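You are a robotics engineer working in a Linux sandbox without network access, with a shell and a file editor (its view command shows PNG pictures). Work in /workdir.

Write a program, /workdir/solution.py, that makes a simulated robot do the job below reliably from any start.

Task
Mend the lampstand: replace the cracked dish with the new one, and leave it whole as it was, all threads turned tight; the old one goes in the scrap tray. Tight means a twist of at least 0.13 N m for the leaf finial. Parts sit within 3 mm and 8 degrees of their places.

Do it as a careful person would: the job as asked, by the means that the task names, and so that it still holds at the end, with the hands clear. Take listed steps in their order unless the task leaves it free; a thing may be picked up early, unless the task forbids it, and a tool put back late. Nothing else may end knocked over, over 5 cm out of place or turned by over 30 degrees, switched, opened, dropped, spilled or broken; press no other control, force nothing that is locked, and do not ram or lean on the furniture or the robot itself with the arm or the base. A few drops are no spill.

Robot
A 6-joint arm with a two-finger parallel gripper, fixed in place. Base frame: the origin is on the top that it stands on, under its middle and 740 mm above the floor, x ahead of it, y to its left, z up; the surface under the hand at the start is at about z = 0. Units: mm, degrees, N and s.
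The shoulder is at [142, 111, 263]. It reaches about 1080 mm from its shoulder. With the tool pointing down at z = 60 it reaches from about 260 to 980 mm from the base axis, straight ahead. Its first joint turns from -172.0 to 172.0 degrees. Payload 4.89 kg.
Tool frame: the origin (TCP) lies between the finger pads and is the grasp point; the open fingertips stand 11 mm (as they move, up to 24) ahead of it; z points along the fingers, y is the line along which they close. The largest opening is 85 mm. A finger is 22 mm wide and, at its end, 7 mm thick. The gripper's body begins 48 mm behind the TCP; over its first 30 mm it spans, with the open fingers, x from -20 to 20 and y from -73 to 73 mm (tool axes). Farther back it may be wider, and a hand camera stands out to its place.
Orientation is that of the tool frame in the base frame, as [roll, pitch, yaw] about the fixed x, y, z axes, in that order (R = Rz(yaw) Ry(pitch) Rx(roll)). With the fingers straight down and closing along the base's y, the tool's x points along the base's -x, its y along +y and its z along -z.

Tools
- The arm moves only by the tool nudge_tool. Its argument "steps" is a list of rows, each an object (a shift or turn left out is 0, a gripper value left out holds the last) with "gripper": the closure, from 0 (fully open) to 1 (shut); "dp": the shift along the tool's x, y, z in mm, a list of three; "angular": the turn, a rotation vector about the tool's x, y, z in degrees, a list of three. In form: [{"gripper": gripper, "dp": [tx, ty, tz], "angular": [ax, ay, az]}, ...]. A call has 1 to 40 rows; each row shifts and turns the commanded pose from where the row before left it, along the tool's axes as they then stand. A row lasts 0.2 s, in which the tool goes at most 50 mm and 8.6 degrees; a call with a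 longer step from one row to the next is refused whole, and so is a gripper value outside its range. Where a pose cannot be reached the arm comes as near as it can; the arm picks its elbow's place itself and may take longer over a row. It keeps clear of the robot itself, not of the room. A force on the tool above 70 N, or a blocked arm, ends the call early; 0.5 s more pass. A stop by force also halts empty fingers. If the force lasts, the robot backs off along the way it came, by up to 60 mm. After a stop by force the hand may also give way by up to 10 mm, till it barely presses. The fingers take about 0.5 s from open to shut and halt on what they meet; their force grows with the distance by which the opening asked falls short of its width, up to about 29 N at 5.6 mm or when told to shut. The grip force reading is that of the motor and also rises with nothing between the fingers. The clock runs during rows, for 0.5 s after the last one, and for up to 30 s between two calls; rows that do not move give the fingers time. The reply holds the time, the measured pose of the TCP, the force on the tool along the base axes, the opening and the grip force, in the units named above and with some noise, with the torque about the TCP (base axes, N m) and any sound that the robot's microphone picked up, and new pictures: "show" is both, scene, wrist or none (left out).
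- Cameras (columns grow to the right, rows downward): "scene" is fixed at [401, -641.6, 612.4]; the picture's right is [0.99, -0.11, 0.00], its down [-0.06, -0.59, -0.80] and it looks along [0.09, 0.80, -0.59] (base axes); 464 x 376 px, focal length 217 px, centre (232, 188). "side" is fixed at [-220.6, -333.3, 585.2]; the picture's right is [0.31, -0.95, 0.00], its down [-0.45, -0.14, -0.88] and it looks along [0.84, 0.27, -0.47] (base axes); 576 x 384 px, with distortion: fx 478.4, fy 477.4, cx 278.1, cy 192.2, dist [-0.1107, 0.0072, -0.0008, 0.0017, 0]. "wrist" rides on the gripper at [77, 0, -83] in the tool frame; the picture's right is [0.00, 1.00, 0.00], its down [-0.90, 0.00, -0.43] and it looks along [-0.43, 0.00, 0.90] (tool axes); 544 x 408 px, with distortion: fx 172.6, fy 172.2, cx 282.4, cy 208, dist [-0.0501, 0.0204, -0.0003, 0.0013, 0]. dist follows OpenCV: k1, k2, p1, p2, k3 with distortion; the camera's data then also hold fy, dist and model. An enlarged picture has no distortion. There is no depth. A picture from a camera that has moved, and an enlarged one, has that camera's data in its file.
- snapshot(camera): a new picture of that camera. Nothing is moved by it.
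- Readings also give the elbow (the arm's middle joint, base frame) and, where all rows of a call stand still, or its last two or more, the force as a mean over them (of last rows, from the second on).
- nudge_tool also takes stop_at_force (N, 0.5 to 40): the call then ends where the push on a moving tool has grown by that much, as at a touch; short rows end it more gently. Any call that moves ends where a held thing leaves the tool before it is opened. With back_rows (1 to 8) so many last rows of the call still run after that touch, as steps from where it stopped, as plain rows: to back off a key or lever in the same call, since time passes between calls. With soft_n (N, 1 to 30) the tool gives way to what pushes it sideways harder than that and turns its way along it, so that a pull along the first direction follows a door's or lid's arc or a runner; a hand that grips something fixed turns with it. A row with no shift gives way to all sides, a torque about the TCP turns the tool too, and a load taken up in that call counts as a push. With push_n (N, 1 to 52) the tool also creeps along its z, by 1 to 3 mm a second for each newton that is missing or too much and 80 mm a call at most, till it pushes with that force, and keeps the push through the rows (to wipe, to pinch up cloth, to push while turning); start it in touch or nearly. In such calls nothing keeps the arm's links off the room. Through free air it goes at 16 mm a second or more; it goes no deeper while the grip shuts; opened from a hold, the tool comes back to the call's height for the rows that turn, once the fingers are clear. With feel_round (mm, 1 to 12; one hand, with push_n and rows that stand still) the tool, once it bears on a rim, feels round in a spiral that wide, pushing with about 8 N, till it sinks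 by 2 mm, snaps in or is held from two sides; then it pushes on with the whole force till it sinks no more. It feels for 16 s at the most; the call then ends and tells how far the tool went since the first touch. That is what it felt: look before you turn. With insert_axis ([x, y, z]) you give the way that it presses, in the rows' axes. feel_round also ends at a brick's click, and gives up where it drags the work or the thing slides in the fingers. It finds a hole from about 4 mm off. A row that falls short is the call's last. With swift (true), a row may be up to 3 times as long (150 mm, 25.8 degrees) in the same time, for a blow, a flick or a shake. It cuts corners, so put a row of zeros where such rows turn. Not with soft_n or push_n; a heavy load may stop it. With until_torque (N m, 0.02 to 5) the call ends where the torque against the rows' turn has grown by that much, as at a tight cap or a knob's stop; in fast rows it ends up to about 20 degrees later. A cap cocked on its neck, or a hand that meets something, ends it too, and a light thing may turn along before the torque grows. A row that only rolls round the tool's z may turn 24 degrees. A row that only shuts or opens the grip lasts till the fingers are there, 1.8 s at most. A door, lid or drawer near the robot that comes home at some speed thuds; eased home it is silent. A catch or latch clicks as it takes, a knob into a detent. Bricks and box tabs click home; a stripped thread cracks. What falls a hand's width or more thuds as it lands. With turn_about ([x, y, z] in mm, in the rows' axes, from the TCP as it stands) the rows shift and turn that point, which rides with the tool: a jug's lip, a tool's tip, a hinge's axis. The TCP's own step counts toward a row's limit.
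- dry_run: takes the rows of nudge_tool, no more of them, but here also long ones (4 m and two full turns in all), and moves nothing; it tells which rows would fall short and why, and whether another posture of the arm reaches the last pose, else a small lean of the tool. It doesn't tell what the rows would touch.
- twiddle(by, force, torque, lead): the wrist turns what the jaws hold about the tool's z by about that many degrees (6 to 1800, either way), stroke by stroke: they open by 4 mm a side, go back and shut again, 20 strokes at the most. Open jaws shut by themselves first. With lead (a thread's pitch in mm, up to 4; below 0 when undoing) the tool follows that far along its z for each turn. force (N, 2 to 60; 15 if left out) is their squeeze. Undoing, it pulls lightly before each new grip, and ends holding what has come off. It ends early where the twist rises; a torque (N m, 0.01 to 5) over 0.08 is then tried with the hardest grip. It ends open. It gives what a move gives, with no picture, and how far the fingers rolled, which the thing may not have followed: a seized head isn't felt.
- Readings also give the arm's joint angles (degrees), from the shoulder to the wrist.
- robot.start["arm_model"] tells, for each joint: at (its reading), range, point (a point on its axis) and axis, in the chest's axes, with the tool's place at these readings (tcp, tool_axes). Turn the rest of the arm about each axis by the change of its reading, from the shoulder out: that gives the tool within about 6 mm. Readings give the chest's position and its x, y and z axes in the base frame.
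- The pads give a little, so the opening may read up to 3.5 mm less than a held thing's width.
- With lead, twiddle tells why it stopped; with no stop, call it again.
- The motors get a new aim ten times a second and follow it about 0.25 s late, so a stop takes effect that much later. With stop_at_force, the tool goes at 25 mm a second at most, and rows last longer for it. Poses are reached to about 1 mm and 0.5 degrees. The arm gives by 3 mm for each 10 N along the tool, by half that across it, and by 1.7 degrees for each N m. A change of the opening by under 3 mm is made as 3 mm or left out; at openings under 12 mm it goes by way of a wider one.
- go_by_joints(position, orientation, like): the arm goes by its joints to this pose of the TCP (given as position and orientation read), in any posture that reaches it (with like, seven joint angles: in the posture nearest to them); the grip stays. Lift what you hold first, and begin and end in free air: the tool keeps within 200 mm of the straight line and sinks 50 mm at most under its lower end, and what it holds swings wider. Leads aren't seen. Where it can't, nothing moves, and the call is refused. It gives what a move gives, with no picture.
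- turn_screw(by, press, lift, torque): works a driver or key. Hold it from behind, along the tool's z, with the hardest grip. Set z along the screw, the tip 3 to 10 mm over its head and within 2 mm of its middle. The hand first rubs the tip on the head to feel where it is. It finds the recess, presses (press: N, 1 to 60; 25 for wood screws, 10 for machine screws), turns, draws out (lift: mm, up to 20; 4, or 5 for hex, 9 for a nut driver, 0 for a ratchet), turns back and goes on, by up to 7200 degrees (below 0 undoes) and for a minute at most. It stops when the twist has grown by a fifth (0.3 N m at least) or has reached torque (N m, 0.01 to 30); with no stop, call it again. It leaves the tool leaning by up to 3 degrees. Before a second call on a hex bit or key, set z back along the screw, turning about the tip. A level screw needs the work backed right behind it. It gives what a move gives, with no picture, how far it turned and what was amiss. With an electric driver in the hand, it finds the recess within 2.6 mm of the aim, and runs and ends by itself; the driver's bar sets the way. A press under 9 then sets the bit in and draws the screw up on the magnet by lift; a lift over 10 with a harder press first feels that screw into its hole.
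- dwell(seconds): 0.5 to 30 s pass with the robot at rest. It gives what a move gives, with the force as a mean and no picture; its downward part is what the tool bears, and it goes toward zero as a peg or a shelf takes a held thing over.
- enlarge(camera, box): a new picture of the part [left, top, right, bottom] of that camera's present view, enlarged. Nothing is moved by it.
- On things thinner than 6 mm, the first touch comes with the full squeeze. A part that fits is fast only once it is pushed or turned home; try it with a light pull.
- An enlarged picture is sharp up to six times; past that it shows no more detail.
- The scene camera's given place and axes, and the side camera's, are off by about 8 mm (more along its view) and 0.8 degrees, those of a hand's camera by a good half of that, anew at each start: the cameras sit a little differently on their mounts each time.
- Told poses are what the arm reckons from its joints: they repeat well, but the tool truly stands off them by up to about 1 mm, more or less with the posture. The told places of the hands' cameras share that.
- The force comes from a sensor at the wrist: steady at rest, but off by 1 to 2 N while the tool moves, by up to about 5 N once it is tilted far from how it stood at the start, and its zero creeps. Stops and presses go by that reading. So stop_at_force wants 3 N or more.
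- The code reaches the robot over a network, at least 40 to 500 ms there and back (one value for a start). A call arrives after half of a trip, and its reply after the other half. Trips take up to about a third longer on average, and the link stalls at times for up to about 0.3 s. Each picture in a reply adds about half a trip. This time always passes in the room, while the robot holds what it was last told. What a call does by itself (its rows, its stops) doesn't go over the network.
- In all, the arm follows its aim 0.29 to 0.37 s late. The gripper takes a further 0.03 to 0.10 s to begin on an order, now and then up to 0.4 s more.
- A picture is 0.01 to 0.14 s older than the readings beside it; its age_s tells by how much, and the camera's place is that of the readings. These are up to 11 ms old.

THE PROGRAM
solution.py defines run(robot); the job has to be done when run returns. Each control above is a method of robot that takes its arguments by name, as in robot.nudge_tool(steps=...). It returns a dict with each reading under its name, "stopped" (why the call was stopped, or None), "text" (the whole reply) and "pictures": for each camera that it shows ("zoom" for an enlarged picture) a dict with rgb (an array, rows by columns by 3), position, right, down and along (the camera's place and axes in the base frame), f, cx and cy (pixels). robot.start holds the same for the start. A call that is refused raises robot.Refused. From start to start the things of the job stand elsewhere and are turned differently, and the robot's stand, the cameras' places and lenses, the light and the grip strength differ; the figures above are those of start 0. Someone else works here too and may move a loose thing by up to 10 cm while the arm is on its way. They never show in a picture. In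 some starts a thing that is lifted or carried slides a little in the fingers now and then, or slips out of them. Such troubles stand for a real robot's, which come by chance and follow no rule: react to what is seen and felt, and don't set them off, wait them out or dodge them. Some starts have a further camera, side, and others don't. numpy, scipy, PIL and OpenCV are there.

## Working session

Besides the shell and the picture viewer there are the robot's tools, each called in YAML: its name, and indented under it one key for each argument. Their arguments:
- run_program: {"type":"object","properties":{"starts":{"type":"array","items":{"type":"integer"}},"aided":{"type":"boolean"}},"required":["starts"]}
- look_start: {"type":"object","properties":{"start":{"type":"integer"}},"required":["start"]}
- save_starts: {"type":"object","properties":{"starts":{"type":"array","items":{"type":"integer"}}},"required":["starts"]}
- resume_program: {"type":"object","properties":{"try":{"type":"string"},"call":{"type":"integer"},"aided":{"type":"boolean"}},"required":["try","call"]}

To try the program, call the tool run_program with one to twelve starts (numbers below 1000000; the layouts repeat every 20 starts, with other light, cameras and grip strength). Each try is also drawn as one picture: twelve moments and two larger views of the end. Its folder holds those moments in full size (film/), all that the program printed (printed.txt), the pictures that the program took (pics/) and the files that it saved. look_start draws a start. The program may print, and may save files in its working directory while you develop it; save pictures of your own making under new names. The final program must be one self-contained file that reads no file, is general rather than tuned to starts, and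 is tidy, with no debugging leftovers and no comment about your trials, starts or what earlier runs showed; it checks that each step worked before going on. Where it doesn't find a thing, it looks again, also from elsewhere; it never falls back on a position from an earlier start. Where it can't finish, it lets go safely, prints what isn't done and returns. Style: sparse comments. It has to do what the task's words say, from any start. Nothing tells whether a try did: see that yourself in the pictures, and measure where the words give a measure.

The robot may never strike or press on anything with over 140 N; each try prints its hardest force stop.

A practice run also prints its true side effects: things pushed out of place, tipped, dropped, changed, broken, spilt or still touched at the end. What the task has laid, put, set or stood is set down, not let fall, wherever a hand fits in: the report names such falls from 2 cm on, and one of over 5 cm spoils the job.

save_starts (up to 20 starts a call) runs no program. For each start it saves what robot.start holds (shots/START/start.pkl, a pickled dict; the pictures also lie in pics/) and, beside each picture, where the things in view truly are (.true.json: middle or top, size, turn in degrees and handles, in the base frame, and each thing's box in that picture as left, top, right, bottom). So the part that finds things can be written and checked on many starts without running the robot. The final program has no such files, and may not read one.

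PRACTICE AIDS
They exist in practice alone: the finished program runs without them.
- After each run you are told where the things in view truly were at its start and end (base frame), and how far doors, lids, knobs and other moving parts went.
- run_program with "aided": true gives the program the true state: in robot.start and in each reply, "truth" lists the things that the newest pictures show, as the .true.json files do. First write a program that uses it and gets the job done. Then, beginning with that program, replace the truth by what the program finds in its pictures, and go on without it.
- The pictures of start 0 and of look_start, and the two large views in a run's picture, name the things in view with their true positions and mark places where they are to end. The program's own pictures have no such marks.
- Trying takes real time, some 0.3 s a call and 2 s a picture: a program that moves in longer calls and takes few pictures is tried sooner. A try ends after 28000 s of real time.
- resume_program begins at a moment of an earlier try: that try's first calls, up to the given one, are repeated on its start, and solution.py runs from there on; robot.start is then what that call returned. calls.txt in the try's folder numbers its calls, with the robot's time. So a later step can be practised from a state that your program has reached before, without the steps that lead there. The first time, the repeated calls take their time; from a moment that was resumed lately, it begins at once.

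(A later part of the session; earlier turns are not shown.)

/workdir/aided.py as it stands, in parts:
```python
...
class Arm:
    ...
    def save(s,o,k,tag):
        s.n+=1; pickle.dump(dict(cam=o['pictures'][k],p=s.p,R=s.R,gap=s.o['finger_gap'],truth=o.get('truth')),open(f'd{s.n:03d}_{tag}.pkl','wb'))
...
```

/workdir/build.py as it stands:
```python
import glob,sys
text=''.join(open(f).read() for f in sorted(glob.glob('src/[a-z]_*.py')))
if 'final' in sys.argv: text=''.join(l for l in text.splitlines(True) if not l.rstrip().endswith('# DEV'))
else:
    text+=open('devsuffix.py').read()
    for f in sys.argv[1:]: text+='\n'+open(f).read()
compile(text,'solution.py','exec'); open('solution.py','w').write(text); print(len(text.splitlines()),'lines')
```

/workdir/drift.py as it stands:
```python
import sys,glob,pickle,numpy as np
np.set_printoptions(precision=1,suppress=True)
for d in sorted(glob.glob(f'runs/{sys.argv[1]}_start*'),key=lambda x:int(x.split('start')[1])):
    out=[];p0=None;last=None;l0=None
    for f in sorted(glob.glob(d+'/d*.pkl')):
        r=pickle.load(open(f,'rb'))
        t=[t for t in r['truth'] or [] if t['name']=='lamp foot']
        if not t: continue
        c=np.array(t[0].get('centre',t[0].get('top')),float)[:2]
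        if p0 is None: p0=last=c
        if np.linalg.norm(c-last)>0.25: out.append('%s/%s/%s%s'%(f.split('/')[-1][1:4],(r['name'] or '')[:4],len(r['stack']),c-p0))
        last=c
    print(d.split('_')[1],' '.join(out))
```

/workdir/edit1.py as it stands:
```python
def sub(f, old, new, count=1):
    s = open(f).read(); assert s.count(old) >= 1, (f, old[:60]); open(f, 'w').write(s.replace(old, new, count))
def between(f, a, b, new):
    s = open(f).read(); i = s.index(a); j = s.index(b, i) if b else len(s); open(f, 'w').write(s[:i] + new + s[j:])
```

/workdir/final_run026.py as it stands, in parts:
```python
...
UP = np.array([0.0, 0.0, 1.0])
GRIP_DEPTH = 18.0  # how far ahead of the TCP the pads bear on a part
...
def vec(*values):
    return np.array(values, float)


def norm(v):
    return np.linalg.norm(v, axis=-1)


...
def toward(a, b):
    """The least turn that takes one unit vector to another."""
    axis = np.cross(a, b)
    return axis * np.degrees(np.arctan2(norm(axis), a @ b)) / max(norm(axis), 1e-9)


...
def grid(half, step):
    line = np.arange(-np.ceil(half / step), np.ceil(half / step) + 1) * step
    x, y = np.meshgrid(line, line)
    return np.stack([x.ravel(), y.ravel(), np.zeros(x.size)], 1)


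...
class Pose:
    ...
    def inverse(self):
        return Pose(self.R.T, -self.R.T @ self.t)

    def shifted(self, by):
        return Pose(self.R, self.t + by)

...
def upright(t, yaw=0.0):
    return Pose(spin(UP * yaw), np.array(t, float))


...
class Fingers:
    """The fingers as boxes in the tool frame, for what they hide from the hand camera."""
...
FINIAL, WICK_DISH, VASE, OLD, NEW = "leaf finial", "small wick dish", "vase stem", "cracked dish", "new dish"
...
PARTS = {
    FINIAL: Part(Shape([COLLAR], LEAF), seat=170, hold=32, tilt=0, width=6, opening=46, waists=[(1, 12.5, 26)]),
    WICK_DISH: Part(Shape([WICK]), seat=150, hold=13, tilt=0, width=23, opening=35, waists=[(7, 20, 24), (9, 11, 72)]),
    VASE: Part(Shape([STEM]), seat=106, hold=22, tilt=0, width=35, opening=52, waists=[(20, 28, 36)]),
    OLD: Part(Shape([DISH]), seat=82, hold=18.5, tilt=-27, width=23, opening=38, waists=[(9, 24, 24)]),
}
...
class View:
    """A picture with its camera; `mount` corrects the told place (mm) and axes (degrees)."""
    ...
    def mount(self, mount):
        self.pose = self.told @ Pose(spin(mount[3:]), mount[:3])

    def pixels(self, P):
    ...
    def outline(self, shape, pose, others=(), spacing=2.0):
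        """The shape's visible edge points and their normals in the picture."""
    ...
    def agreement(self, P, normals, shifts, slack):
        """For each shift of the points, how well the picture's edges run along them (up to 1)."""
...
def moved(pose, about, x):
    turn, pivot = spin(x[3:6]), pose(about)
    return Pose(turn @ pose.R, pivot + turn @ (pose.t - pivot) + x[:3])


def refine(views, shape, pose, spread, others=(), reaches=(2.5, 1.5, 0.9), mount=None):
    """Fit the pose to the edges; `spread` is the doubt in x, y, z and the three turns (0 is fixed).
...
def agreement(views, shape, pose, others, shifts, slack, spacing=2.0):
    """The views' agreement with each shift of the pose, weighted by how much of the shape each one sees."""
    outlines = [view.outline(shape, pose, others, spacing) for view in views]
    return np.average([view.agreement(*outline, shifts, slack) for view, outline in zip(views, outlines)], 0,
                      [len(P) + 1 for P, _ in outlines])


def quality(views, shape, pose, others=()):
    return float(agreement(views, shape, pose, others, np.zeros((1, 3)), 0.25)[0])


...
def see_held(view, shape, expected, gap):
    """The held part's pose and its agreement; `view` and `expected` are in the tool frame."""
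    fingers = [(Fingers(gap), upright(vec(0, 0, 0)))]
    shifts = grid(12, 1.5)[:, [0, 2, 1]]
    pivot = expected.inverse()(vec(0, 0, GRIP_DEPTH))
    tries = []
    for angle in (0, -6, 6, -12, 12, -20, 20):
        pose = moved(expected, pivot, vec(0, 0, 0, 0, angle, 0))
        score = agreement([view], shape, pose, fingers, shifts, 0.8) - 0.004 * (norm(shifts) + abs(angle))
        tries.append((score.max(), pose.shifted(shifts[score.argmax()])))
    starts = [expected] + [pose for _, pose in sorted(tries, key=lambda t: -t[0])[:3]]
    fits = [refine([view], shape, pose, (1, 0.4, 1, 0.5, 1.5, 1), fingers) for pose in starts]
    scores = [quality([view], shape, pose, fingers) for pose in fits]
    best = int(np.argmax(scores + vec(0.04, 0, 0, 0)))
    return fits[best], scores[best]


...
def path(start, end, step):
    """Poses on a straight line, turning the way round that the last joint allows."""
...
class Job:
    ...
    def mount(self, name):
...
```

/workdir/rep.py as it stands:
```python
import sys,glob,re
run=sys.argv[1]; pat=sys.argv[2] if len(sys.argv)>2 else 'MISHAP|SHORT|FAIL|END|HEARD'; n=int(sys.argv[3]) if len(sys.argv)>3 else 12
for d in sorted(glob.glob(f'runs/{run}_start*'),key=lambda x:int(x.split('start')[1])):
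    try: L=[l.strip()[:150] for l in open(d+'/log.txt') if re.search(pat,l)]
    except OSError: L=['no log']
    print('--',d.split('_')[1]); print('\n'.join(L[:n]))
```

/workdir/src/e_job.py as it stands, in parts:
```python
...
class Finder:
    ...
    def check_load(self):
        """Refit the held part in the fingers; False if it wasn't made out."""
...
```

```bash
cd /workdir && cp final_run026.py solution.py; python drift.py 029; python rep.py 029 'SHORT|FAIL|END|HEARD'; grep -E "stroke|creep|close 6" runs/029_start1003/log.txt | cut -c9-100 | awk '/creep/{printf "%s/%s ",$2,$3; next} /close/{sub(/.*\[/,"[");printf "%s ",$0; next}{print}' | sed 's/True/T/g; s/stroke//; s/  */ /g'
```

```text
start4 053/leaf/4[-3.  2.]
start1001 049/new /1[1. 0.] 064/leaf/4[1. 1.]
start1003 018/leaf/3[0. 1.] 050/leaf/4[-1.  1.]
start2015 018/leaf/3[-1.  0.]
-- start4
732 #54 END 88.4 [  0.    0.  169.7]
-- start1001
817 #65 END 2.1 [  0.    0.  169.7]
-- start1003
672 #51 END 1.0 [  0.    0.  169.4]
-- start2015
774 #51 END -0.2 [  0.    0.  169.9]
[-1.7 -1.2 1.4] False T -48 -48 170.0 3 [-1.8 -3.5 3. ] -0.01 [-0.7 -0.8]
[ 0.4 -3.1 0. ] T T -180 -180 170.5 3 [-0.7 0.2 3.5] -0.02 [-0. -1.1]
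[ 0.3 -0.7 0.2] T T -180 -180 171.0 3 [ 0. -0.9 0.4] 0.0 [0. 0.2]
[-0.7 -0.2 0.9] T T -180 -180 171.5 3 [ 0.3 -0.3 0.3] -0.02 [ 0. -0.1]
[-0.5 -0.1 3.2] T T -180 -180 172.0 3 [ 0.2 -0.3 0.5] -0.02 [-0.2 0.2]
[-0.1 -0.2 1.3] T T -180 -180 172.5 3 [-0.1 0.1 0.8] -0.01 [ 0.2 -0.1]
[ 0.3 -0.7 1.4] T T -180 -180 173.0 3 [ 0.1 -0.8 0.6] -0.01 [-0.2 -0.1]
[-0.3 0.4 1.2] T T -180 -180 173.5 3 [-0.2 -0.5 0.9] -0.01 [-0.1 0.4]
[ 0. -0.2 1.2] T T -180 -180 174.0 4 [-0.6 0.5 3.3] -0.02 [ 0.2 -0.3]
[-0.2 2. 1.4] T T -180 -180 174.5 4 [-0.1 -1.1 1. ] 0.0 [-0.2 0.1]
[0.3 1.3 1.1] T T -180 -180 175.0 4 [ 0.2 -1.5 0.8] -0.01 [0. 0.]
[0. 0.5 1. ] T T -180 -181 175.5 4 [ 0.6 -0.6 0.7] -0.02 [-0.1 0. ]
[0.1 1. 1.3] T T -180 -181 176.0 5 [ 0.1 -0.6 0.5] 0.01 [ 0.3 -0.1]
[ 0.5 -0.6 1. ] [-1.2 -3.6 0.6] T T 180 180 175.0 159 [ 0.8 -1.7 0.8] 0.02 [ 0.4 -0.9]
[ 0.4 -1.2 0.8] T T 180 180 174.5 158 [ 1. -1.1 0.8] 0.02 [-0.2 0. ]
[ 0.5 -1.3 1.2] T T 180 180 174.0 158 [ 0.5 -0.8 0.6] 0.03 [0.2 0. ]
[ 0. -1.7 1.2] T T 180 180 173.5 159 [ 0.7 -0.7 0.5] 0.03 [-0.1 0. ]
[ 0.7 -0.9 1.1] T T 180 180 173.0 158 [ 0.6 -0.8 0.4] 0.04 [-0.1 0.1]
[ 0.1 -1.5 1.1] T T 180 180 172.5 158 [ 0.9 -0.7 1. ] 0.04 [0.2 0. ]
[ 0.6 -1.4 1.3] T T 180 180 172.0 158 [ 0.9 -0.8 0.5] 0.04 [-0.1 -0.1]
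[-0.1 -0.8 1.1] T T 180 180 171.5 158 [ 0.8 -0.8 0.6] 0.02 [-0.3 0.2]
[ 0.1 -0.8 1.3] T T 180 180 171.0 158 [ 0.9 -0.9 0.9] 0.03 [ 0.2 -0.2]
[1.6 0.8 1.6] T T 180 180 170.5 158 [ 0.7 -0.2 0.7] 0.03 [-0.2 0. ]
[ 0.5 -0.7 0.9] False False 180 177 170.0 161 [ 1.2 -0.8 0.8] -0.06 [-0.1 0.1]
[ 0.8 -1.4 1.3] 24.4/0.07 22.6/0.09 20.5/0.12 18.6/0.14 16.7/0.2 14.7/0.19 12.4/0.19 10.8/0.21 8.6/0.22 6.6/0.25 4.6/0.27 2.7/0.29 0.7/0.31 
```

```bash
cd /workdir && grep -n "" runs/029_start4/log.txt | sed -n '/== leaf finial mount/,$p' | cut -d: -f2- | cut -c1-125 | awk '/creep/{printf "%s/%s ",$4,$5; next} /close/{sub(/.*\[/,"[");printf "%s ",$0; next}{print}' | sed 's/True/T/g; s/stroke//; s/  */ /g'; grep -E "down leaf|part leaf|load" runs/029_start4/log.txt | head -4 | cut -c1-140; grep -B6 -A8 MISHAP runs/029_start4/log.txt | cut -c1-140
```

```text
 508 #48 == leaf finial mount
 513 #49 part leaf finial 0.7 [0.2 0.2 0. ] T:[0. 1.1 0.1] tilt 0 yaw 14.0
[-0.4 0.1 1.6] 526 #50 lamp 3 0.87 [-0.3 -0.1 0. ] T:[-0.4 0.5]
 526 #51 rod 0.91 [ 0.3 -0. -0. ]
 526 #52 load 0.68 [-0.1 0.9 0.1] [-0.8 -6.1 -0.8] T:[-3.4 2.3 5.2] tilt 2 yaw -22.0
 531 #52 try leaf finial [0. 0.] [-0.1 0.1 3.4] [-0.3 0.3 1. ]
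 540 #52 pull 3.4 [0.4 0.5 0.5] 176.0
 550 #52 try leaf finial [1.7 0. ] [1.8 0.2 4.8] [-1.4 0.6 1.4]
 559 #52 pull -0.2 [ -1.1 1. -16. ] 176.0
[0.9 2.8 1.9] 571 #52 T T 180 180 175.0 160 [0.1 5. 1.8] 0.04 [-2. 1.8]
[-0.8 3. 1.3] 583 #52 T T 180 180 174.5 160 [-0.3 0.6 0.6] 0.03 [ 0.1 -0.1]
[-0.9 -0.3 2.6] 594 #52 T T 180 180 174.0 161 [ 0.2 -0.1 1.5] 0.02 [-0.1 0.2]
[-0.3 0.2 1.2] 606 #52 T T 180 180 173.5 161 [-0.2 -1.1 0.8] 0.04 [0. 0.2]
[0.2 1.6 2.6] 616 #52 T T 180 180 173.0 161 [-0.4 -0.3 0.8] 0.03 [-0.2 -0.2]
[0. 1.4 1.2] 628 #52 T T 180 180 172.5 161 [-1. 0. 1.4] 0.04 [0. 0.2]
[-0.5 0. 1.6] 638 #52 T T 180 180 172.0 161 [-0.3 0.1 1.6] 0.02 [ 0. -0.1]
[-0.9 -0.2 1.7] 653 #52 T T 180 180 171.5 161 [-0.3 0.1 1.5] 0.03 [-0.2 0. ]
[-0.4 0.4 1.8] 663 #52 T T 180 180 171.0 161 [0.3 0.1 1.2] 0.04 [-0.1 0.1]
[-0.9 0.7 1.1] 675 #52 T T 180 180 170.5 161 [0.3 1. 1.1] 0.04 [ 0. -0.1]
[-0.2 3. 1.1] 690 #52 False T 180 180 170.0 161 [-0.4 0.1 1.2] 0.0 [ 0.2 -0.1]
[-0.7 -0.3 1.3] 696 #52 STOP [ 534.4 -166.7 220.7] stopped in row 19: the torque grew by the amount asked; the commanded 
 701 #52 False False 180 101 170.0 -121 [-0.6 -0.2 1.5] -0.11 [ 0.1 -0.1]
[-0.2 0.4 2. ] -76.7/0.08 -78.5/0.1 -80.5/0.13 -82.4/0.15 -84.7/0.15 -86.4/0.16 -88.6/0.19 89.5/0.23 732 #54 find_lamp 0.66 [ 534. -166. 0.1] T:[-0. 1.]
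 732 #54 on_rod new dish 0.77 [ 0.3 -0.2 81.9] 0.0 T:[ 0.2 0.8 -0. ] tilt 0 yaw 131.0
 732 #54 on_rod vase stem 0.59 [ 1.1 0.3 105.9] 0.0 T:[0.1 1.2 0. ] tilt 0 yaw -8.0
 732 #54 on_rod small wick dish 0.66 [ -0.1 0.2 149.9] 0.0 T:[-0.1 1.2 0. ] tilt 0 yaw -128.0
 732 #54 on_rod leaf finial 0.56 [ -0.1 -0.2 169.7] 42.7 T:[-0.1 0.8 -0.2] tilt 0 yaw -136.0
 732 #54 END 88.4 [ 0. 0. 169.7]
 743 #56 tray [ 782. -205.3 0. ] T:[1. 2.7]
 743 #57 part cracked dish 0.91 [0.4 1.2 0. ] T:[0. 1.8 0.1] tilt 0 yaw -157.0
  74 #17 part leaf finial 0.64 [ 0.2 -0.2 -0.1] T:[ 0.4  0.3 -0.2] tilt 0 yaw -45.0
 260 #18 load 0.71 [-1.4  0.7 -0. ] [-0.5 -4.1 -0.8] T:[-1.4  1.  -0.1] tilt 0 yaw -15.0
 269 #18 down leaf finial lean 0 [ 0.2 -0.5  0.9]
 272 #19 part leaf finial 0.72 [-1.1 -1.1  0. ] T:[-0.1  0.9  0.1] tilt 0 yaw 14.0
 272 #19 == small wick dish park
 277 #20 lamp 3 0.75 [-0.3  0.8  0. ] T:[0.1 0.8]
 277 #20 part small wick dish 0.7 [-0.1 -0.2  0.3] T:[-0.   0.6  0.4] tilt 0 yaw -45.0
 285 #20 close 23 22.0 [ 0.2 -0.4  0.5]
 287 #20 park small wick dish [-87.1 158.2  -0.1] 91.92388155425118
 292 #21 load 0.82 [0.6 0.8 0.8] [-0.  -0.1 -0. ] T:[-0.9 -0.   1.5] tilt 0 yaw 22.0
 304 #21 MISHAP something is in the way where it should go [-87.  156.3  38.3]
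 304 #21 park small wick dish [-87.1 158.2  -0.1] 91.92388155425118
 307 #22 load 0.78 [0.1 0.  5.5] [-0.   0.1  0. ] T:[-0.3  0.9  1.1] tilt 0 yaw -83.0
 316 #22 down small wick dish lean 0 [-0.3  0.1  1.1]
 318 #23 part small wick dish 0.87 [-0.6 -0.1  0. ] T:[-0.6  0.9  0.1] tilt 0 yaw -112.0
 330 #25 find_lamp 0.66 [ 537.1 -168.5    0.1] T:[0.1 0.5]
 330 #25 == vase stem park
 334 #26 lamp 2 0.78 [-0.  -0.1  0. ] T:[0.  0.4]
 334 #26 part vase stem 0.83 [-0.1  0.2  1.6] T:[-0.1  0.5  1.7] tilt 0 yaw -45.0
```

```bash
cd /workdir && python build.py >/dev/null && cp solution.py /tmp/devsol.py && cp final_run026.py solution.py && cat > t6.py <<'EOF'
import sys,pickle,glob; sys.path.insert(0,'/tmp')
from devsol import *
from PIL import Image
def load(f):
    r=pickle.load(open(f,'rb')); tool=Pose(r['R'],r['p'])
    v=View(r['cam'],r['mount']); v.told=tool.inverse()@v.told; v.mount(r['mount'])
    return r,tool,v,Pose(*r['load'])
if __name__=='__main__':
    r,tool,v,exp=load(glob.glob('runs/029_start4/d052*')[0]); shape=PARTS[FINIAL].shape
    fingers=[(Fingers(r['gap']),upright(vec(0,0,0)))]
    t=[t for t in r['truth'] if t['name']==FINIAL][0]; print(t, 'true-exp', tool.inverse()(vec(*t['centre']))-exp(shape.middle), 'gap', r['gap'])
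    ims=[]
    got=see_held(v,shape,exp,r['gap'])[0]
    for dz in (0,2,4,6,8):
        p=refine([v],shape,exp.shifted(UP*dz),(1,0.4,1,0.5,1.5,1),fingers)
        print(dz, round(quality([v],shape,p,fingers),2), p.t-exp.t, Rotation.from_matrix(p.R@exp.R.T).as_rotvec(degrees=True))
        if dz==6: slid=p
    for p in (got,slid):
        im=v.rgb.copy()
        for u in v.pixels(v.outline(shape,p,fingers,0.7)[0]): cv2.circle(im,(int(u[0]),int(u[1])),1,(0,255,0),-1)
        ims.append(im)
    Image.fromarray(np.hstack(ims)).save('v/a.png')
EOF
python t6.py
```

```text
{'name': 'leaf finial', 'centre': [608.0, -197.0, 229.0], 'size': [30.0, 26.0, 58.0], 'yaw': -22.0, 'tilt': 2, 'foot_top_z': [199.0, 258.0]} true-exp [-1.  -0.4  5.4] gap 6.0
0 0.55 [-0.3  0.6  2.4] [-0.5  0.6 -1.5]
2 0.57 [-0.3  0.6  2.3] [-0.6  0.2 -1.2]
4 0.74 [-1.1  0.6  4. ] [-0.8 -3.4 -0.2]
6 0.67 [-2.2  0.6  5.8] [-0.7 -5.4 -0. ]
8 0.73 [-1.3  0.6  4.4] [-0.8 -3.2 -0.2]
```

View /workdir/v/a.png

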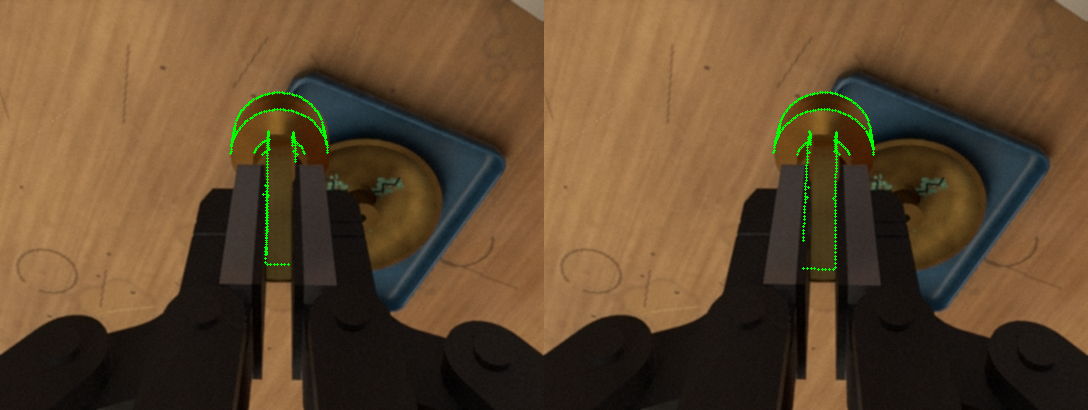

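```bash
cd /workdir && cat > t7.py <<'EOF'
from t6 import *
from multiprocessing import Pool
def new_held(view, shape, expected, gap, tiltcost):
    fingers = [(Fingers(gap), upright(vec(0, 0, 0)))]
    shifts = grid(12, 1.5)[:, [0, 2, 1]]
    pivot = expected.inverse()(vec(0, 0, GRIP_DEPTH))
    tries = []
    for angle in (0, -6, 6, -12, 12, -20, 20):
        pose = moved(expected, pivot, vec(0, 0, 0, 0, angle, 0))
        score = agreement([view], shape, pose, fingers, shifts, 0.8) - 0.004 * (norm(shifts) + abs(angle))
        tries.append((score.max(), pose.shifted(shifts[score.argmax()])))
    starts = [expected @ upright(-UP * slid) for slid in (0, 3, 5, 7)] + [pose for _, pose in sorted(tries, key=lambda t: -t[0])[:3]]
    fits = [refine([view], shape, pose, (1, 0.4, 1, 0.5, 1.5, 1), fingers) for pose in starts]
    scores = np.array([quality([view], shape, pose, fingers) for pose in fits])
    tilts = np.array([norm(toward(p.R[:,2], expected.R[:,2])) for p in fits])
    bonus = 0.04 * (np.arange(7) == 0)
    old = [0,4,5,6]
    return [fits[old[int(np.argmax((scores+bonus)[old]))]]] + [fits[int(np.argmax(scores + bonus - c * tilts))] for c in tiltcost]
def one(f):
    r,tool,v,exp=load(f); shape=PARTS[r['name']].shape
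    t=[t for t in r['truth'] or [] if t['name']==r['name']]
    if not t: return None
    c=tool.inverse()(vec(*t[0]['centre']))
    fits=new_held(v,shape,exp,r['gap'],(0,0.01,0.02))
    if (tool@exp).lean>10: return None
    return f,r['name'],norm(c-exp(shape.middle)),t[0]['tilt'],[norm(p(shape.middle)-c) for p in fits],[abs((tool@p).lean-t[0]['tilt']) for p in fits]
if __name__=='__main__':
    fs=[f for run in ('013','020','023','028','029') for f in glob.glob(f'runs/{run}_*/d*check_load.pkl')]
    with Pool(8) as P: R=[x for x in P.map(one,fs) if x]
    np.set_printoptions(precision=2)
    for sel,name in ((lambda x:x[2]<=2.5,'still'),(lambda x:x[2]>2.5,'slid')):
        S=[x for x in R if sel(x)]; E=np.array([x[4] for x in S]); A=np.array([x[5] for x in S])
        print(name,len(S),'pos',E.mean(0),E.max(0),'ang',A.mean(0),A.max(0))
    np.set_printoptions(precision=1)
    for x in R:
        if np.ptp(x[4])>1 or np.ptp(x[5])>2 or max(x[4])>3.2: print(x[0][5:23],x[1][:6],round(x[2],1),x[3],vec(*x[4]),vec(*x[5]))
EOF
nproc; time OMP_NUM_THREADS=1 python t7.py
```

```text
2
still 222 pos [1.19 1.19 1.13 1.14] [7.12 7.12 5.74 5.74] ang [0.8  0.81 0.75 0.72] [5.44 5.44 4.97 4.55]
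slid 19 pos [1.79 1.61 1.61 2.02] [4.74 3.49 3.49 9.37] ang [1.   0.9  0.9  0.81] [3.56 3.56 3.56 3.56]
013_start0/d015_ch leaf f 1.4 0 [6.5 6.5 0.7 0.7] [5.4 5.4 4.6 4.6]
013_start11/d015_c leaf f 0.8 0 [1. 1. 1. 1.] [4.3 4.3 1.  1. ]
020_start10/d021_c leaf f 4.4 0 [1.4 1.6 1.6 9.4] [3.5 3.1 3.1 1.4]
020_start8/d071_ch leaf f 2.3 0 [3.4 3.4 3.4 3.4] [2.8 2.8 2.8 2.8]
020_start8/d066_ch leaf f 3.4 4 [3.5 3.5 3.5 3.5] [3.6 3.6 3.6 3.6]
020_start7/d085_ch leaf f 1.7 0 [1.8 1.8 2.8 2.8] [4.3 4.3 0.7 0.7]
020_start7/d024_ch leaf f 0.7 0 [0.5 0.5 0.5 1.7] [2.4 2.4 2.4 1.6]
020_start6/d018_ch leaf f 0.5 0 [3.4 3.4 3.4 1.8] [5.  5.  5.  3.6]
023_start14/d076_c leaf f 1.8 2 [2.7 3.4 3.4 3.4] [1.3 1.  1.  1. ]
023_start15/d029_c leaf f 1.0 3 [3.4 3.4 3.4 3.4] [0.2 0.2 0.2 0.2]
028_start1002/d056 leaf f 1.4 0 [3.9 2.2 2.2 2.2] [3.7 4.  4.  4. ]
028_start1002/d018 leaf f 0.5 1 [7.1 7.1 1.2 1.2] [4.3 4.3 3.5 3.5]
028_start1001/d049 leaf f 1.7 0 [1.8 4.1 1.8 1.8] [0.9 3.5 0.9 0.9]
029_start4/d052_ch leaf f 5.5 2 [4.7 1.7 1.7 1.7] [2.9 1.3 1.3 1.3]
029_start4/d018_ch leaf f 0.9 0 [1.5 1.5 1.5 1.7] [4.2 4.2 4.2 1.3]
029_start2015/d049 leaf f 0.4 0 [1.4 1.4 1.4 4. ] [4.  4.  4.  1.4]
029_start1001/d018 leaf f 0.7 0 [5.7 5.7 5.7 5.7] [4.5 4.5 4.5 4.5]
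real	1m1.984s
user	2m0.754s
sys	0m1.157s
```

```bash
cd /workdir && python - <<'EOF'
from edit1 import *
sub('t7.py','    bonus = 0.04','    side = np.array([norm(((expected.inverse() @ p)(pivot) - pivot)[:2]) for p in fits])\n    bonus = 0.04')
sub('t7.py','scores + bonus - c * tilts))] for c in tiltcost]','scores + b * bonus - c * tilts - d * side))] for b, c, d in tiltcost]')
sub('t7.py','(0,0.01,0.02)','((1,0.01,0),(1,0.01,0.01),(1,0.01,0.02),(0.5,0.015,0.02),(1,0.02,0.03))')
sub('t7.py','np.ptp(x[4])>1 or np.ptp(x[5])>2 or max(x[4])>3.2','np.ptp(x[4][1:])>1 or np.ptp(x[5][1:])>2 or max(x[4][1:])>3.6')
EOF
OMP_NUM_THREADS=1 python t7.py
```

```text
still 222 pos [1.19 1.13 1.13 1.1  1.13 1.11] [7.12 5.74 5.74 3.43 3.97 3.43] ang [0.8  0.75 0.76 0.75 0.7  0.73] [5.44 4.97 4.55 4.55 4.55 4.55]
slid 19 pos [1.79 1.61 2.02 2.02 2.02 2.04] [4.74 3.49 9.37 9.37 9.37 9.37] ang [1.   0.9  0.81 0.81 0.81 0.81] [3.56 3.56 3.56 3.56 3.56 3.56]
020_start10/d021_c leaf f 4.4 0 [1.4 1.6 9.4 9.4 9.4 9.4] [3.5 3.1 1.4 1.4 1.4 1.4]
020_start7/d085_ch leaf f 1.7 0 [1.8 2.8 1.8 1.8 2.8 1.8] [4.3 0.7 4.3 4.3 0.7 4.3]
020_start7/d024_ch leaf f 0.7 0 [0.5 0.5 1.7 1.7 1.7 1.7] [2.4 2.4 1.6 1.6 1.6 1.6]
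020_start6/d018_ch leaf f 0.5 0 [3.4 3.4 1.8 1.8 1.8 1.8] [5.  5.  3.6 3.6 3.6 3.6]
029_start4/d018_ch leaf f 0.9 0 [1.5 1.5 1.5 1.5 1.7 1.7] [4.2 4.2 4.2 4.2 1.3 1.3]
029_start2015/d049 leaf f 0.4 0 [1.4 1.4 1.4 1.4 4.  1.4] [4.  4.  4.  4.  1.4 4. ]
029_start1001/d018 leaf f 0.7 0 [5.7 5.7 5.7 1.  1.  1. ] [4.5 4.5 4.5 1.5 1.5 1.5]
```

```bash
cd /workdir && cat > t8.py <<'EOF'
from t6 import *
from multiprocessing import Pool
def held(view, shape, expected, gap, stiff, c):
    fingers = [(Fingers(gap), upright(vec(0, 0, 0)))]
    shifts = grid(12, 1.5)[:, [0, 2, 1]]
    pivot = expected.inverse()(vec(0, 0, GRIP_DEPTH))
    tries = []
    for angle in (0, -6, 6, -12, 12, -20, 20):
        pose = moved(expected, pivot, vec(0, 0, 0, 0, angle, 0))
        score = agreement([view], shape, pose, fingers, shifts, 0.8) - 0.004 * (norm(shifts) + abs(angle))
        tries.append((score.max(), pose.shifted(shifts[score.argmax()])))
    starts = [expected @ upright(-UP * slid) for slid in (0, 3, 5, 7)] + [pose for _, pose in sorted(tries, key=lambda t: -t[0])[:3]]
    out=[]
    for s in stiff:
        fits = [refine([view], shape, pose, (1, 0.4, 1, 0.5, s, 1), fingers) for pose in starts]
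        scores = np.array([quality([view], shape, pose, fingers) for pose in fits])
        tilts = np.array([norm(toward(p.R[:,2], expected.R[:,2])) for p in fits])
        for k in c:
            i=int(np.argmax(scores + 0.04 * (np.arange(7) == 0) - k * tilts)); out.append((fits[i],scores[i]))
    return out
def one(f):
    r,tool,v,exp=load(f); shape=PARTS[r['name']].shape
    t=[t for t in r['truth'] or [] if t['name']==r['name']]
    if not t or r['name']!=FINIAL or (tool@exp).lean>10: return None
    c=tool.inverse()(vec(*t[0]['centre']))
    fits=held(v,shape,exp,r['gap'],(1.5,0.5,0.2),(0.01,0.025))
    return f,[norm(p(shape.middle)-c) for p,_ in fits],[abs((tool@p).lean-t[0]['tilt']) for p,_ in fits],[s for _,s in fits],t[0]['tilt']
if __name__=='__main__':
    fs=[f for run in ('013','020','023','028','029') for f in glob.glob(f'runs/{run}_*/d*check_load.pkl')]
    with Pool(2) as P: R=[x for x in P.map(one,fs) if x]
    np.set_printoptions(precision=2)
    E,A,S=(np.array([x[i] for x in R]) for i in (1,2,3))
    print(len(R),np.bincount([int(x[4]) for x in R])); print('pos',E.mean(0),E.max(0)); print('ang',A.mean(0),A.max(0)); print('score',S.mean(0),S.min(0))
EOF
OMP_NUM_THREADS=1 python t8.py
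```

```text
59 [45  8  4  1  1]
pos [1.57 1.65 1.59 1.71 1.96 1.92] [5.74 9.37 5.11 6.52 6.77 6.77]
ang [2.02 1.76 1.41 1.23 0.7  0.69] [4.97 4.45 4.46 3.68 3.62 3.62]
score [0.77 0.77 0.77 0.77 0.76 0.76] [0.63 0.63 0.63 0.63 0.6  0.6 ]
```

```bash
cd /workdir && python - <<'EOF'
from edit1 import *
f='src/c_view.py'
sub(f,'''    starts = [expected] + [pose for _, pose in sorted(tries, key=lambda t: -t[0])[:3]]
''','''    starts = [expected @ upright(-UP * slid) for slid in (0, 3, 5, 7)]
    starts += [pose for _, pose in sorted(tries, key=lambda t: -t[0])[:3]]
''')
sub(f,'''    best = int(np.argmax(scores + vec(0.04, 0, 0, 0)))
''','''    doubts = [0.04 * (i > 0) + 0.01 * (expected.inverse() @ pose).lean for i, pose in enumerate(fits)]
    best = int(np.argmin(np.subtract(doubts, scores)))
''')
EOF
python build.py final && awk 'length>120' solution.py | wc -l; grep -nE "DEV|log\(|pickle|open\(|truth" solution.py; md5sum solution.py; cp solution.py final_b.py; diff final_run026.py solution.py | grep -c '^[<>]'
```

```text
1536 lines
0
255:        smooth = cv2.GaussianBlur(np.log(self.rgb.astype(np.float32) + 25), (0, 0), 1.0)
263:        level = np.log(cv2.GaussianBlur(self.rgb.astype(np.float32), (0, 0), 1.0) + 8)
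1010:            patches = [(norm(place - flat(near)), abs(np.log(area / np.pi / shape.radius ** 2)), place)
cbbfe1ee9a51aae18de0cc568f286e1f  solution.py
63
```

run_program:
  starts: [3000,3001,3002,3003,3004,3005,3006,3007,3008,3009]

```text
start 3000: the program ran to its end; ended at 723 s after 384 calls; force stops 0; side effects: none; picture: runs/030_start3000/film.png
truly, at the start (base frame, mm): new dish middle [833.0, -119.0, 12.0], turned -90.0 degrees; vase stem middle [600.0, -90.0, 128.0], turned 0.0 degrees; small wick dish middle [600.0, -90.0, 160.0], turned 0.0 degrees; leaf finial middle [600.0, -90.0, 199.0], turned 0.0 degrees; cracked dish middle [600.0, -90.0, 94.0], turned 0.0 degrees; scrap tray top [800.0, 55.0, 4.0], turned 0.0 degrees; leaflet middle [418.0, 140.0, 133.0], turned -10.0 degrees
truly, at the end (base frame, mm): new dish middle [600.0, -89.0, 94.0], turned -99.0 degrees; vase stem middle [599.0, -89.0, 128.0], turned -46.0 degrees; small wick dish middle [600.0, -89.0, 160.0], turned -33.0 degrees; leaf finial middle [600.0, -89.0, 199.0], turned 180.0 degrees; cracked dish middle [802.0, 58.0, 16.0], turned -128.0 degrees; scrap tray top [800.0, 55.0, 4.0], turned 0.0 degrees; scrap tray middle [800.0, 55.0, 9.0], turned 0.0 degrees
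Done: new dish on, finial tight at 0.29 N m, cracked dish in the tray

start 3001: the program ran to its end; ended at 772 s after 381 calls; force stops 0; side effects: none; picture: runs/030_start3001/film.png
truly, at the start (base frame, mm): new dish middle [683.0, -469.0, 12.0], turned -143.0 degrees; vase stem middle [538.0, -240.0, 128.0], turned -45.0 degrees; small wick dish middle [538.0, -240.0, 160.0], turned -45.0 degrees; leaf finial middle [538.0, -240.0, 199.0], turned -45.0 degrees; cracked dish middle [537.0, -240.0, 94.0], turned -45.0 degrees; scrap tray top [781.0, -279.0, 4.0], turned -45.0 degrees; leaflet middle [741.0, 39.0, 133.0], turned -46.0 degrees
truly, at the end (base frame, mm): new dish middle [537.0, -239.0, 94.0], turned -128.0 degrees; vase stem middle [537.0, -239.0, 128.0], turned -79.0 degrees; small wick dish middle [536.0, -240.0, 160.0], turned -14.0 degrees; leaf finial middle [537.0, -240.0, 199.0], turned -44.0 degrees; cracked dish middle [783.0, -277.0, 16.0], turned 135.0 degrees; scrap tray top [781.0, -279.0, 4.0], turned -45.0 degrees; scrap tray middle [781.0, -279.0, 9.0], turned -45.0 degrees
Done: new dish on, finial tight at 0.27 N m, cracked dish in the tray

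start 3002: the program ran to its end; ended at 908 s after 409 calls; force stops 0; side effects: none; picture: runs/030_start3002/film.png
truly, at the start (base frame, mm): new dish middle [709.0, -403.0, 12.0], turned -128.0 degrees; vase stem middle [573.0, -205.0, 128.0], turned -45.0 degrees; small wick dish middle [573.0, -205.0, 160.0], turned -45.0 degrees; leaf finial middle [573.0, -205.0, 199.0], turned -45.0 degrees; cracked dish middle [573.0, -205.0, 94.0], turned -45.0 degrees; scrap tray top [817.0, -244.0, 4.0], turned -45.0 degrees; lamp foot middle [573.0, -205.0, 90.0], turned -45.0 degrees
truly, at the end (base frame, mm): new dish middle [574.0, -205.0, 94.0], turned -127.0 degrees; vase stem middle [574.0, -205.0, 128.0], turned -71.0 degrees; small wick dish middle [573.0, -205.0, 160.0], turned -85.0 degrees; leaf finial middle [573.0, -205.0, 199.0], turned 136.0 degrees; cracked dish middle [822.0, -242.0, 16.0], turned 22.0 degrees; scrap tray top [817.0, -244.0, 4.0], turned -45.0 degrees; scrap tray middle [817.0, -244.0, 9.0], turned -45.0 degrees
small wick dish: a part slipped out of the fingers; looking again
new dish: it isn't where it should be; looking again
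Done: new dish on, finial tight at 0.31 N m, cracked dish in the tray

start 3003: the program ran to its end; ended at 700 s after 395 calls; force stops 0; side effects: none; picture: runs/030_start3003/film.png
truly, at the start (base frame, mm): new dish middle [540.0, -534.0, 12.0], turned 170.0 degrees; vase stem middle [502.0, -276.0, 128.0], turned -45.0 degrees; small wick dish middle [502.0, -276.0, 160.0], turned -45.0 degrees; leaf finial middle [502.0, -276.0, 199.0], turned -45.0 degrees; cracked dish middle [502.0, -276.0, 94.0], turned -45.0 degrees; scrap tray top [746.0, -314.0, 4.0], turned -45.0 degrees; lamp foot middle [502.0, -276.0, 90.0], turned -45.0 degrees; leaflet middle [592.0, -4.0, 133.0], turned -42.0 degrees
truly, at the end (base frame, mm): new dish middle [502.0, -276.0, 94.0], turned -174.0 degrees; vase stem middle [502.0, -276.0, 128.0], turned -97.0 degrees; small wick dish middle [501.0, -276.0, 160.0], turned -6.0 degrees; leaf finial middle [501.0, -275.0, 199.0], turned 136.0 degrees; cracked dish middle [748.0, -314.0, 16.0], turned -172.0 degrees; scrap tray top [746.0, -314.0, 4.0], turned -45.0 degrees; scrap tray middle [746.0, -314.0, 9.0], turned -45.0 degrees
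Done: new dish on, finial tight at 0.30 N m, cracked dish in the tray

start 3004: the program ran to its end; ended at 802 s after 418 calls; force stops 0; side effects: none; picture: runs/030_start3004/film.png
truly, at the start (base frame, mm): new dish middle [617.0, -383.0, 12.0], turned 107.0 degrees; vase stem middle [537.0, -169.0, 128.0], turned -45.0 degrees; small wick dish middle [537.0, -169.0, 160.0], turned -45.0 degrees; leaf finial middle [537.0, -169.0, 199.0], turned -45.0 degrees; cracked dish middle [537.0, -169.0, 94.0], turned -45.0 degrees; scrap tray top [781.0, -208.0, 4.0], turned -45.0 degrees; lamp foot middle [537.0, -169.0, 90.0], turned -45.0 degrees
truly, at the end (base frame, mm): new dish middle [536.0, -169.0, 94.0], turned 152.0 degrees; vase stem middle [537.0, -168.0, 128.0], turned 117.0 degrees; small wick dish middle [536.0, -169.0, 160.0], turned -69.0 degrees; leaf finial middle [537.0, -169.0, 199.0], turned -45.0 degrees; cracked dish middle [784.0, -209.0, 16.0], turned 97.0 degrees; scrap tray top [781.0, -208.0, 4.0], turned -45.0 degrees; scrap tray middle [781.0, -208.0, 9.0], turned -45.0 degrees
small wick dish: a part slipped out of the fingers; looking again
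new dish: a part slipped out of the fingers; looking again
Done: new dish on, finial tight at 0.26 N m, cracked dish in the tray

start 3005: the program ran to its end; ended at 959 s after 476 calls; force stops 0; side effects: none; picture: runs/030_start3005/film.png
truly, at the start (base frame, mm): new dish middle [551.0, -454.0, 12.0], turned -121.0 degrees; vase stem middle [538.0, -240.0, 128.0], turned -45.0 degrees; small wick dish middle [538.0, -240.0, 160.0], turned -45.0 degrees; leaf finial middle [538.0, -240.0, 199.0], turned -45.0 degrees; cracked dish middle [537.0, -240.0, 94.0], turned -45.0 degrees; scrap tray top [781.0, -279.0, 4.0], turned -45.0 degrees; leaflet middle [749.0, 42.0, 133.0], turned -45.0 degrees
truly, at the end (base frame, mm): new dish middle [540.0, -244.0, 94.0], turned -86.0 degrees; vase stem middle [540.0, -244.0, 128.0], turned -77.0 degrees; small wick dish middle [541.0, -245.0, 160.0], turned -34.0 degrees; leaf finial middle [540.0, -244.0, 199.0], turned -43.0 degrees; cracked dish middle [781.0, -278.0, 16.0], turned -157.0 degrees; scrap tray top [781.0, -279.0, 4.0], turned -45.0 degrees
vase stem: a part slipped out of the fingers; looking again
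Done: new dish on, finial tight at 0.22 N m, cracked dish in the tray

start 3006: the program ran to its end; ended at 766 s after 401 calls; force stops 0; side effects: none; picture: runs/030_start3006/film.png
truly, at the start (base frame, mm): new dish middle [665.0, -449.0, 12.0], turned 179.0 degrees; vase stem middle [538.0, -240.0, 128.0], turned -45.0 degrees; small wick dish middle [538.0, -240.0, 160.0], turned -45.0 degrees; leaf finial middle [538.0, -240.0, 199.0], turned -45.0 degrees; cracked dish middle [537.0, -240.0, 94.0], turned -45.0 degrees; scrap tray top [781.0, -279.0, 4.0], turned -45.0 degrees
truly, at the end (base frame, mm): new dish middle [536.0, -240.0, 94.0], turned 172.0 degrees; vase stem middle [537.0, -240.0, 128.0], turned -73.0 degrees; small wick dish middle [536.0, -240.0, 160.0], turned -73.0 degrees; leaf finial middle [536.0, -240.0, 199.0], turned -44.0 degrees; cracked dish middle [783.0, -277.0, 16.0], turned -165.0 degrees; scrap tray top [781.0, -279.0, 4.0], turned -45.0 degrees; scrap tray middle [781.0, -279.0, 9.0], turned -45.0 degrees
vase stem: a part slipped out of the fingers; looking again
Done: new dish on, finial tight at 0.27 N m, cracked dish in the tray

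start 3007: the program ran to its end; ended at 702 s after 392 calls; force stops 0; side effects: none; picture: runs/030_start3007/film.png
truly, at the start (base frame, mm): new dish middle [589.0, -385.0, 12.0], turned 93.0 degrees; vase stem middle [502.0, -134.0, 128.0], turned -45.0 degrees; small wick dish middle [502.0, -134.0, 160.0], turned -45.0 degrees; leaf finial middle [502.0, -134.0, 199.0], turned -45.0 degrees; cracked dish middle [502.0, -134.0, 94.0], turned -45.0 degrees; scrap tray top [746.0, -173.0, 4.0], turned -45.0 degrees; lamp foot middle [502.0, -134.0, 90.0], turned -45.0 degrees; scrap tray middle [746.0, -173.0, 9.0], turned -45.0 degrees
truly, at the end (base frame, mm): new dish middle [501.0, -134.0, 94.0], turned 112.0 degrees; vase stem middle [502.0, -133.0, 128.0], turned -122.0 degrees; small wick dish middle [502.0, -133.0, 160.0], turned -22.0 degrees; leaf finial middle [501.0, -134.0, 199.0], turned -44.0 degrees; cracked dish middle [747.0, -172.0, 16.0], turned -97.0 degrees; scrap tray top [746.0, -173.0, 4.0], turned -45.0 degrees; scrap tray middle [746.0, -173.0, 9.0], turned -45.0 degrees
Done: new dish on, finial tight at 0.29 N m, cracked dish in the tray

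start 3008: the program ran to its end; ended at 806 s after 388 calls; force stops 0; side effects: none; picture: runs/030_start3008/film.png
truly, at the start (base frame, mm): new dish middle [701.0, -510.0, 12.0], turned 84.0 degrees; vase stem middle [608.0, -240.0, 128.0], turned -45.0 degrees; small wick dish middle [608.0, -240.0, 160.0], turned -45.0 degrees; leaf finial middle [608.0, -240.0, 199.0], turned -45.0 degrees; cracked dish middle [608.0, -240.0, 94.0], turned -45.0 degrees; scrap tray top [852.0, -279.0, 4.0], turned -45.0 degrees
truly, at the end (base frame, mm): new dish middle [607.0, -239.0, 94.0], turned 97.0 degrees; vase stem middle [607.0, -238.0, 128.0], turned -18.0 degrees; small wick dish middle [606.0, -239.0, 160.0], turned -5.0 degrees; leaf finial middle [607.0, -239.0, 199.0], turned 136.0 degrees; cracked dish middle [853.0, -277.0, 16.0], turned 172.0 degrees; scrap tray top [852.0, -279.0, 4.0], turned -45.0 degrees; scrap tray middle [852.0, -279.0, 9.0], turned -45.0 degrees
small wick dish: a part slipped out of the fingers; looking again
Done: new dish on, finial tight at 0.32 N m, cracked dish in the tray

start 3009: the program ran to its end; ended at 768 s after 384 calls; force stops 0; side effects: none; picture: runs/030_start3009/film.png
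truly, at the start (base frame, mm): new dish middle [803.0, -201.0, 12.0], turned -99.0 degrees; vase stem middle [600.0, -90.0, 128.0], turned 0.0 degrees; small wick dish middle [600.0, -90.0, 160.0], turned 0.0 degrees; leaf finial middle [600.0, -90.0, 199.0], turned 0.0 degrees; cracked dish middle [600.0, -90.0, 94.0], turned 0.0 degrees; scrap tray top [800.0, 55.0, 4.0], turned 0.0 degrees; lamp foot middle [600.0, -90.0, 90.0], turned 0.0 degrees; scrap tray middle [800.0, 55.0, 9.0], turned 0.0 degrees
truly, at the end (base frame, mm): new dish middle [601.0, -90.0, 94.0], turned -97.0 degrees; vase stem middle [601.0, -91.0, 128.0], turned -34.0 degrees; small wick dish middle [601.0, -91.0, 160.0], turned 67.0 degrees; leaf finial middle [600.0, -90.0, 199.0], turned 0.0 degrees; cracked dish middle [804.0, 58.0, 16.0], turned -61.0 degrees; scrap tray top [800.0, 55.0, 4.0], turned 0.0 degrees; scrap tray middle [800.0, 55.0, 9.0], turned 0.0 degrees
small wick dish: a part slipped out of the fingers; looking again
Done: new dish on, finial tight at 0.31 N m, cracked dish in the tray
```

View /workdir/runs/030_start3005/film.png

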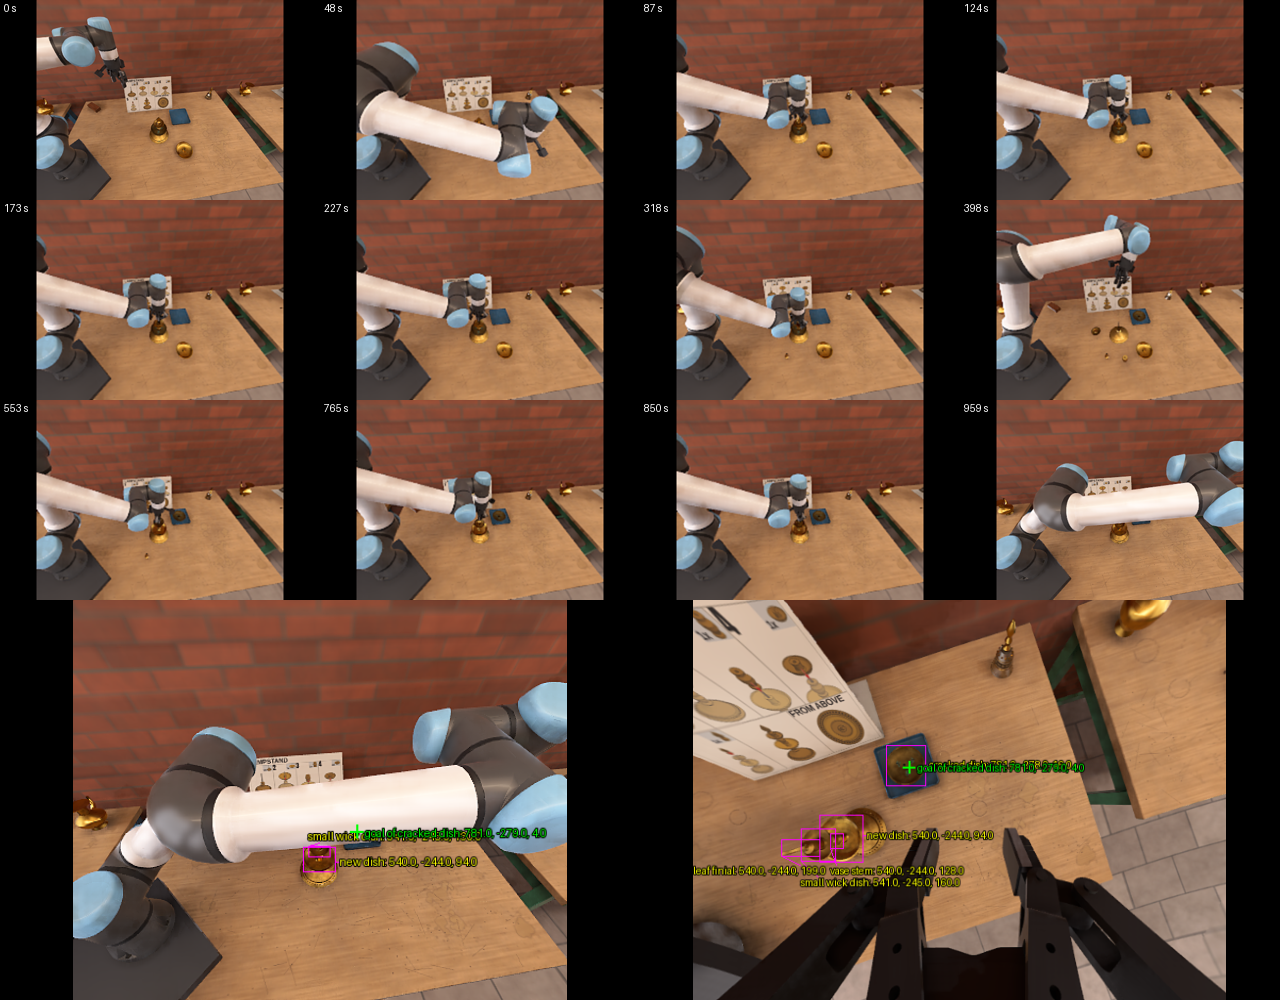

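```bash
cd /workdir && awk '$4!="nudge_tool"{printf "%s:%s(%d) ",$1,substr($4,1,3),$2}' runs/030_start3005/calls.txt; echo; tail -1 runs/030_start3005/calls.txt; ls runs/030_start3005/pics | grep png | tail -32 | tr '\n' ' '
```

```text
2:sna(4) 4:enl(7) 6:sna(9) 7:enl(9) 9:sna(12) 10:enl(12) 12:sna(17) 13:enl(17) 15:sna(21) 16:enl(21) 18:enl(23) 20:sna(33) 22:sna(34) 24:enl(40) 26:enl(44) 28:enl(48) 32:enl(74) 122:enl(262) 131:enl(275) 135:enl(280) 144:enl(294) 153:enl(307) 157:enl(312) 167:enl(331) 176:enl(344) 180:enl(350) 188:sna(366) 192:enl(372) 200:enl(384) 202:sna(387) 204:sna(394) 206:sna(398) 208:sna(400) 210:sna(404) 213:enl(409) 221:enl(422) 222:enl(422) 223:enl(422) 233:enl(442) 237:enl(448) 248:enl(470) 250:enl(473) 252:sna(477) 254:enl(480) 256:enl(482) 258:enl(485) 261:enl(495) 269:enl(508) 270:enl(508) 271:enl(509) 281:enl(527) 285:enl(533) 295:enl(546) 296:enl(546) 297:enl(546) 306:enl(561) 310:enl(567) 318:enl(580) 319:enl(581) 320:enl(581) 463:enl(934) 465:enl(937) 467:sna(941) 469:sna(948) 471:sna(952) 473:sna(955) 475:sna(959) 476:enl(959) 
476 959.2 s enlarge
259_zoom.png 260_zoom.png 270_zoom.png 275_zoom.png 287_zoom.png 289_zoom.png 291_wrist.png 293_zoom.png 295_zoom.png 297_zoom.png 301_zoom.png 309_zoom.png 310_zoom.png 311_zoom.png 322_zoom.png 326_zoom.png 336_zoom.png 337_zoom.png 338_zoom.png 348_zoom.png 352_zoom.png 360_zoom.png 361_zoom.png 362_zoom.png 514_zoom.png 516_zoom.png 518_wrist.png 521_wrist.png 523_wrist.png 525_wrist.png 527_wrist.png 528_zoom.png 
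```

```bash
cd /workdir && python build.py
```

```text
1589 lines
```

run_program:
  starts: [3005]
  aided: true

```text
start 3005: the program ran to its end; ended at 726 s after 384 calls; force stops 0; side effects: none; picture: runs/031_start3005/film.png
truly, at the start (base frame, mm): new dish middle [551.0, -454.0, 12.0], turned -121.0 degrees; vase stem middle [538.0, -240.0, 128.0], turned -45.0 degrees; small wick dish middle [538.0, -240.0, 160.0], turned -45.0 degrees; leaf finial middle [538.0, -240.0, 199.0], turned -45.0 degrees; cracked dish middle [537.0, -240.0, 94.0], turned -45.0 degrees; scrap tray top [781.0, -279.0, 4.0], turned -45.0 degrees; leaflet middle [749.0, 42.0, 133.0], turned -45.0 degrees
truly, at the end (base frame, mm): new dish middle [538.0, -241.0, 94.0], turned -98.0 degrees; vase stem middle [538.0, -239.0, 128.0], turned -72.0 degrees; small wick dish middle [537.0, -240.0, 160.0], turned -10.0 degrees; leaf finial middle [537.0, -240.0, 199.0], turned -42.0 degrees; cracked dish middle [781.0, -278.0, 16.0], turned 135.0 degrees; scrap tray top [781.0, -279.0, 4.0], turned -45.0 degrees; leaflet middle [749.0, 42.0, 133.0], turned -45.0 degrees; lamp foot middle [537.0, -240.0, 90.0], turned -45.0 degrees
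Done: new dish on, finial tight at 0.30 N m, cracked dish in the tray
```

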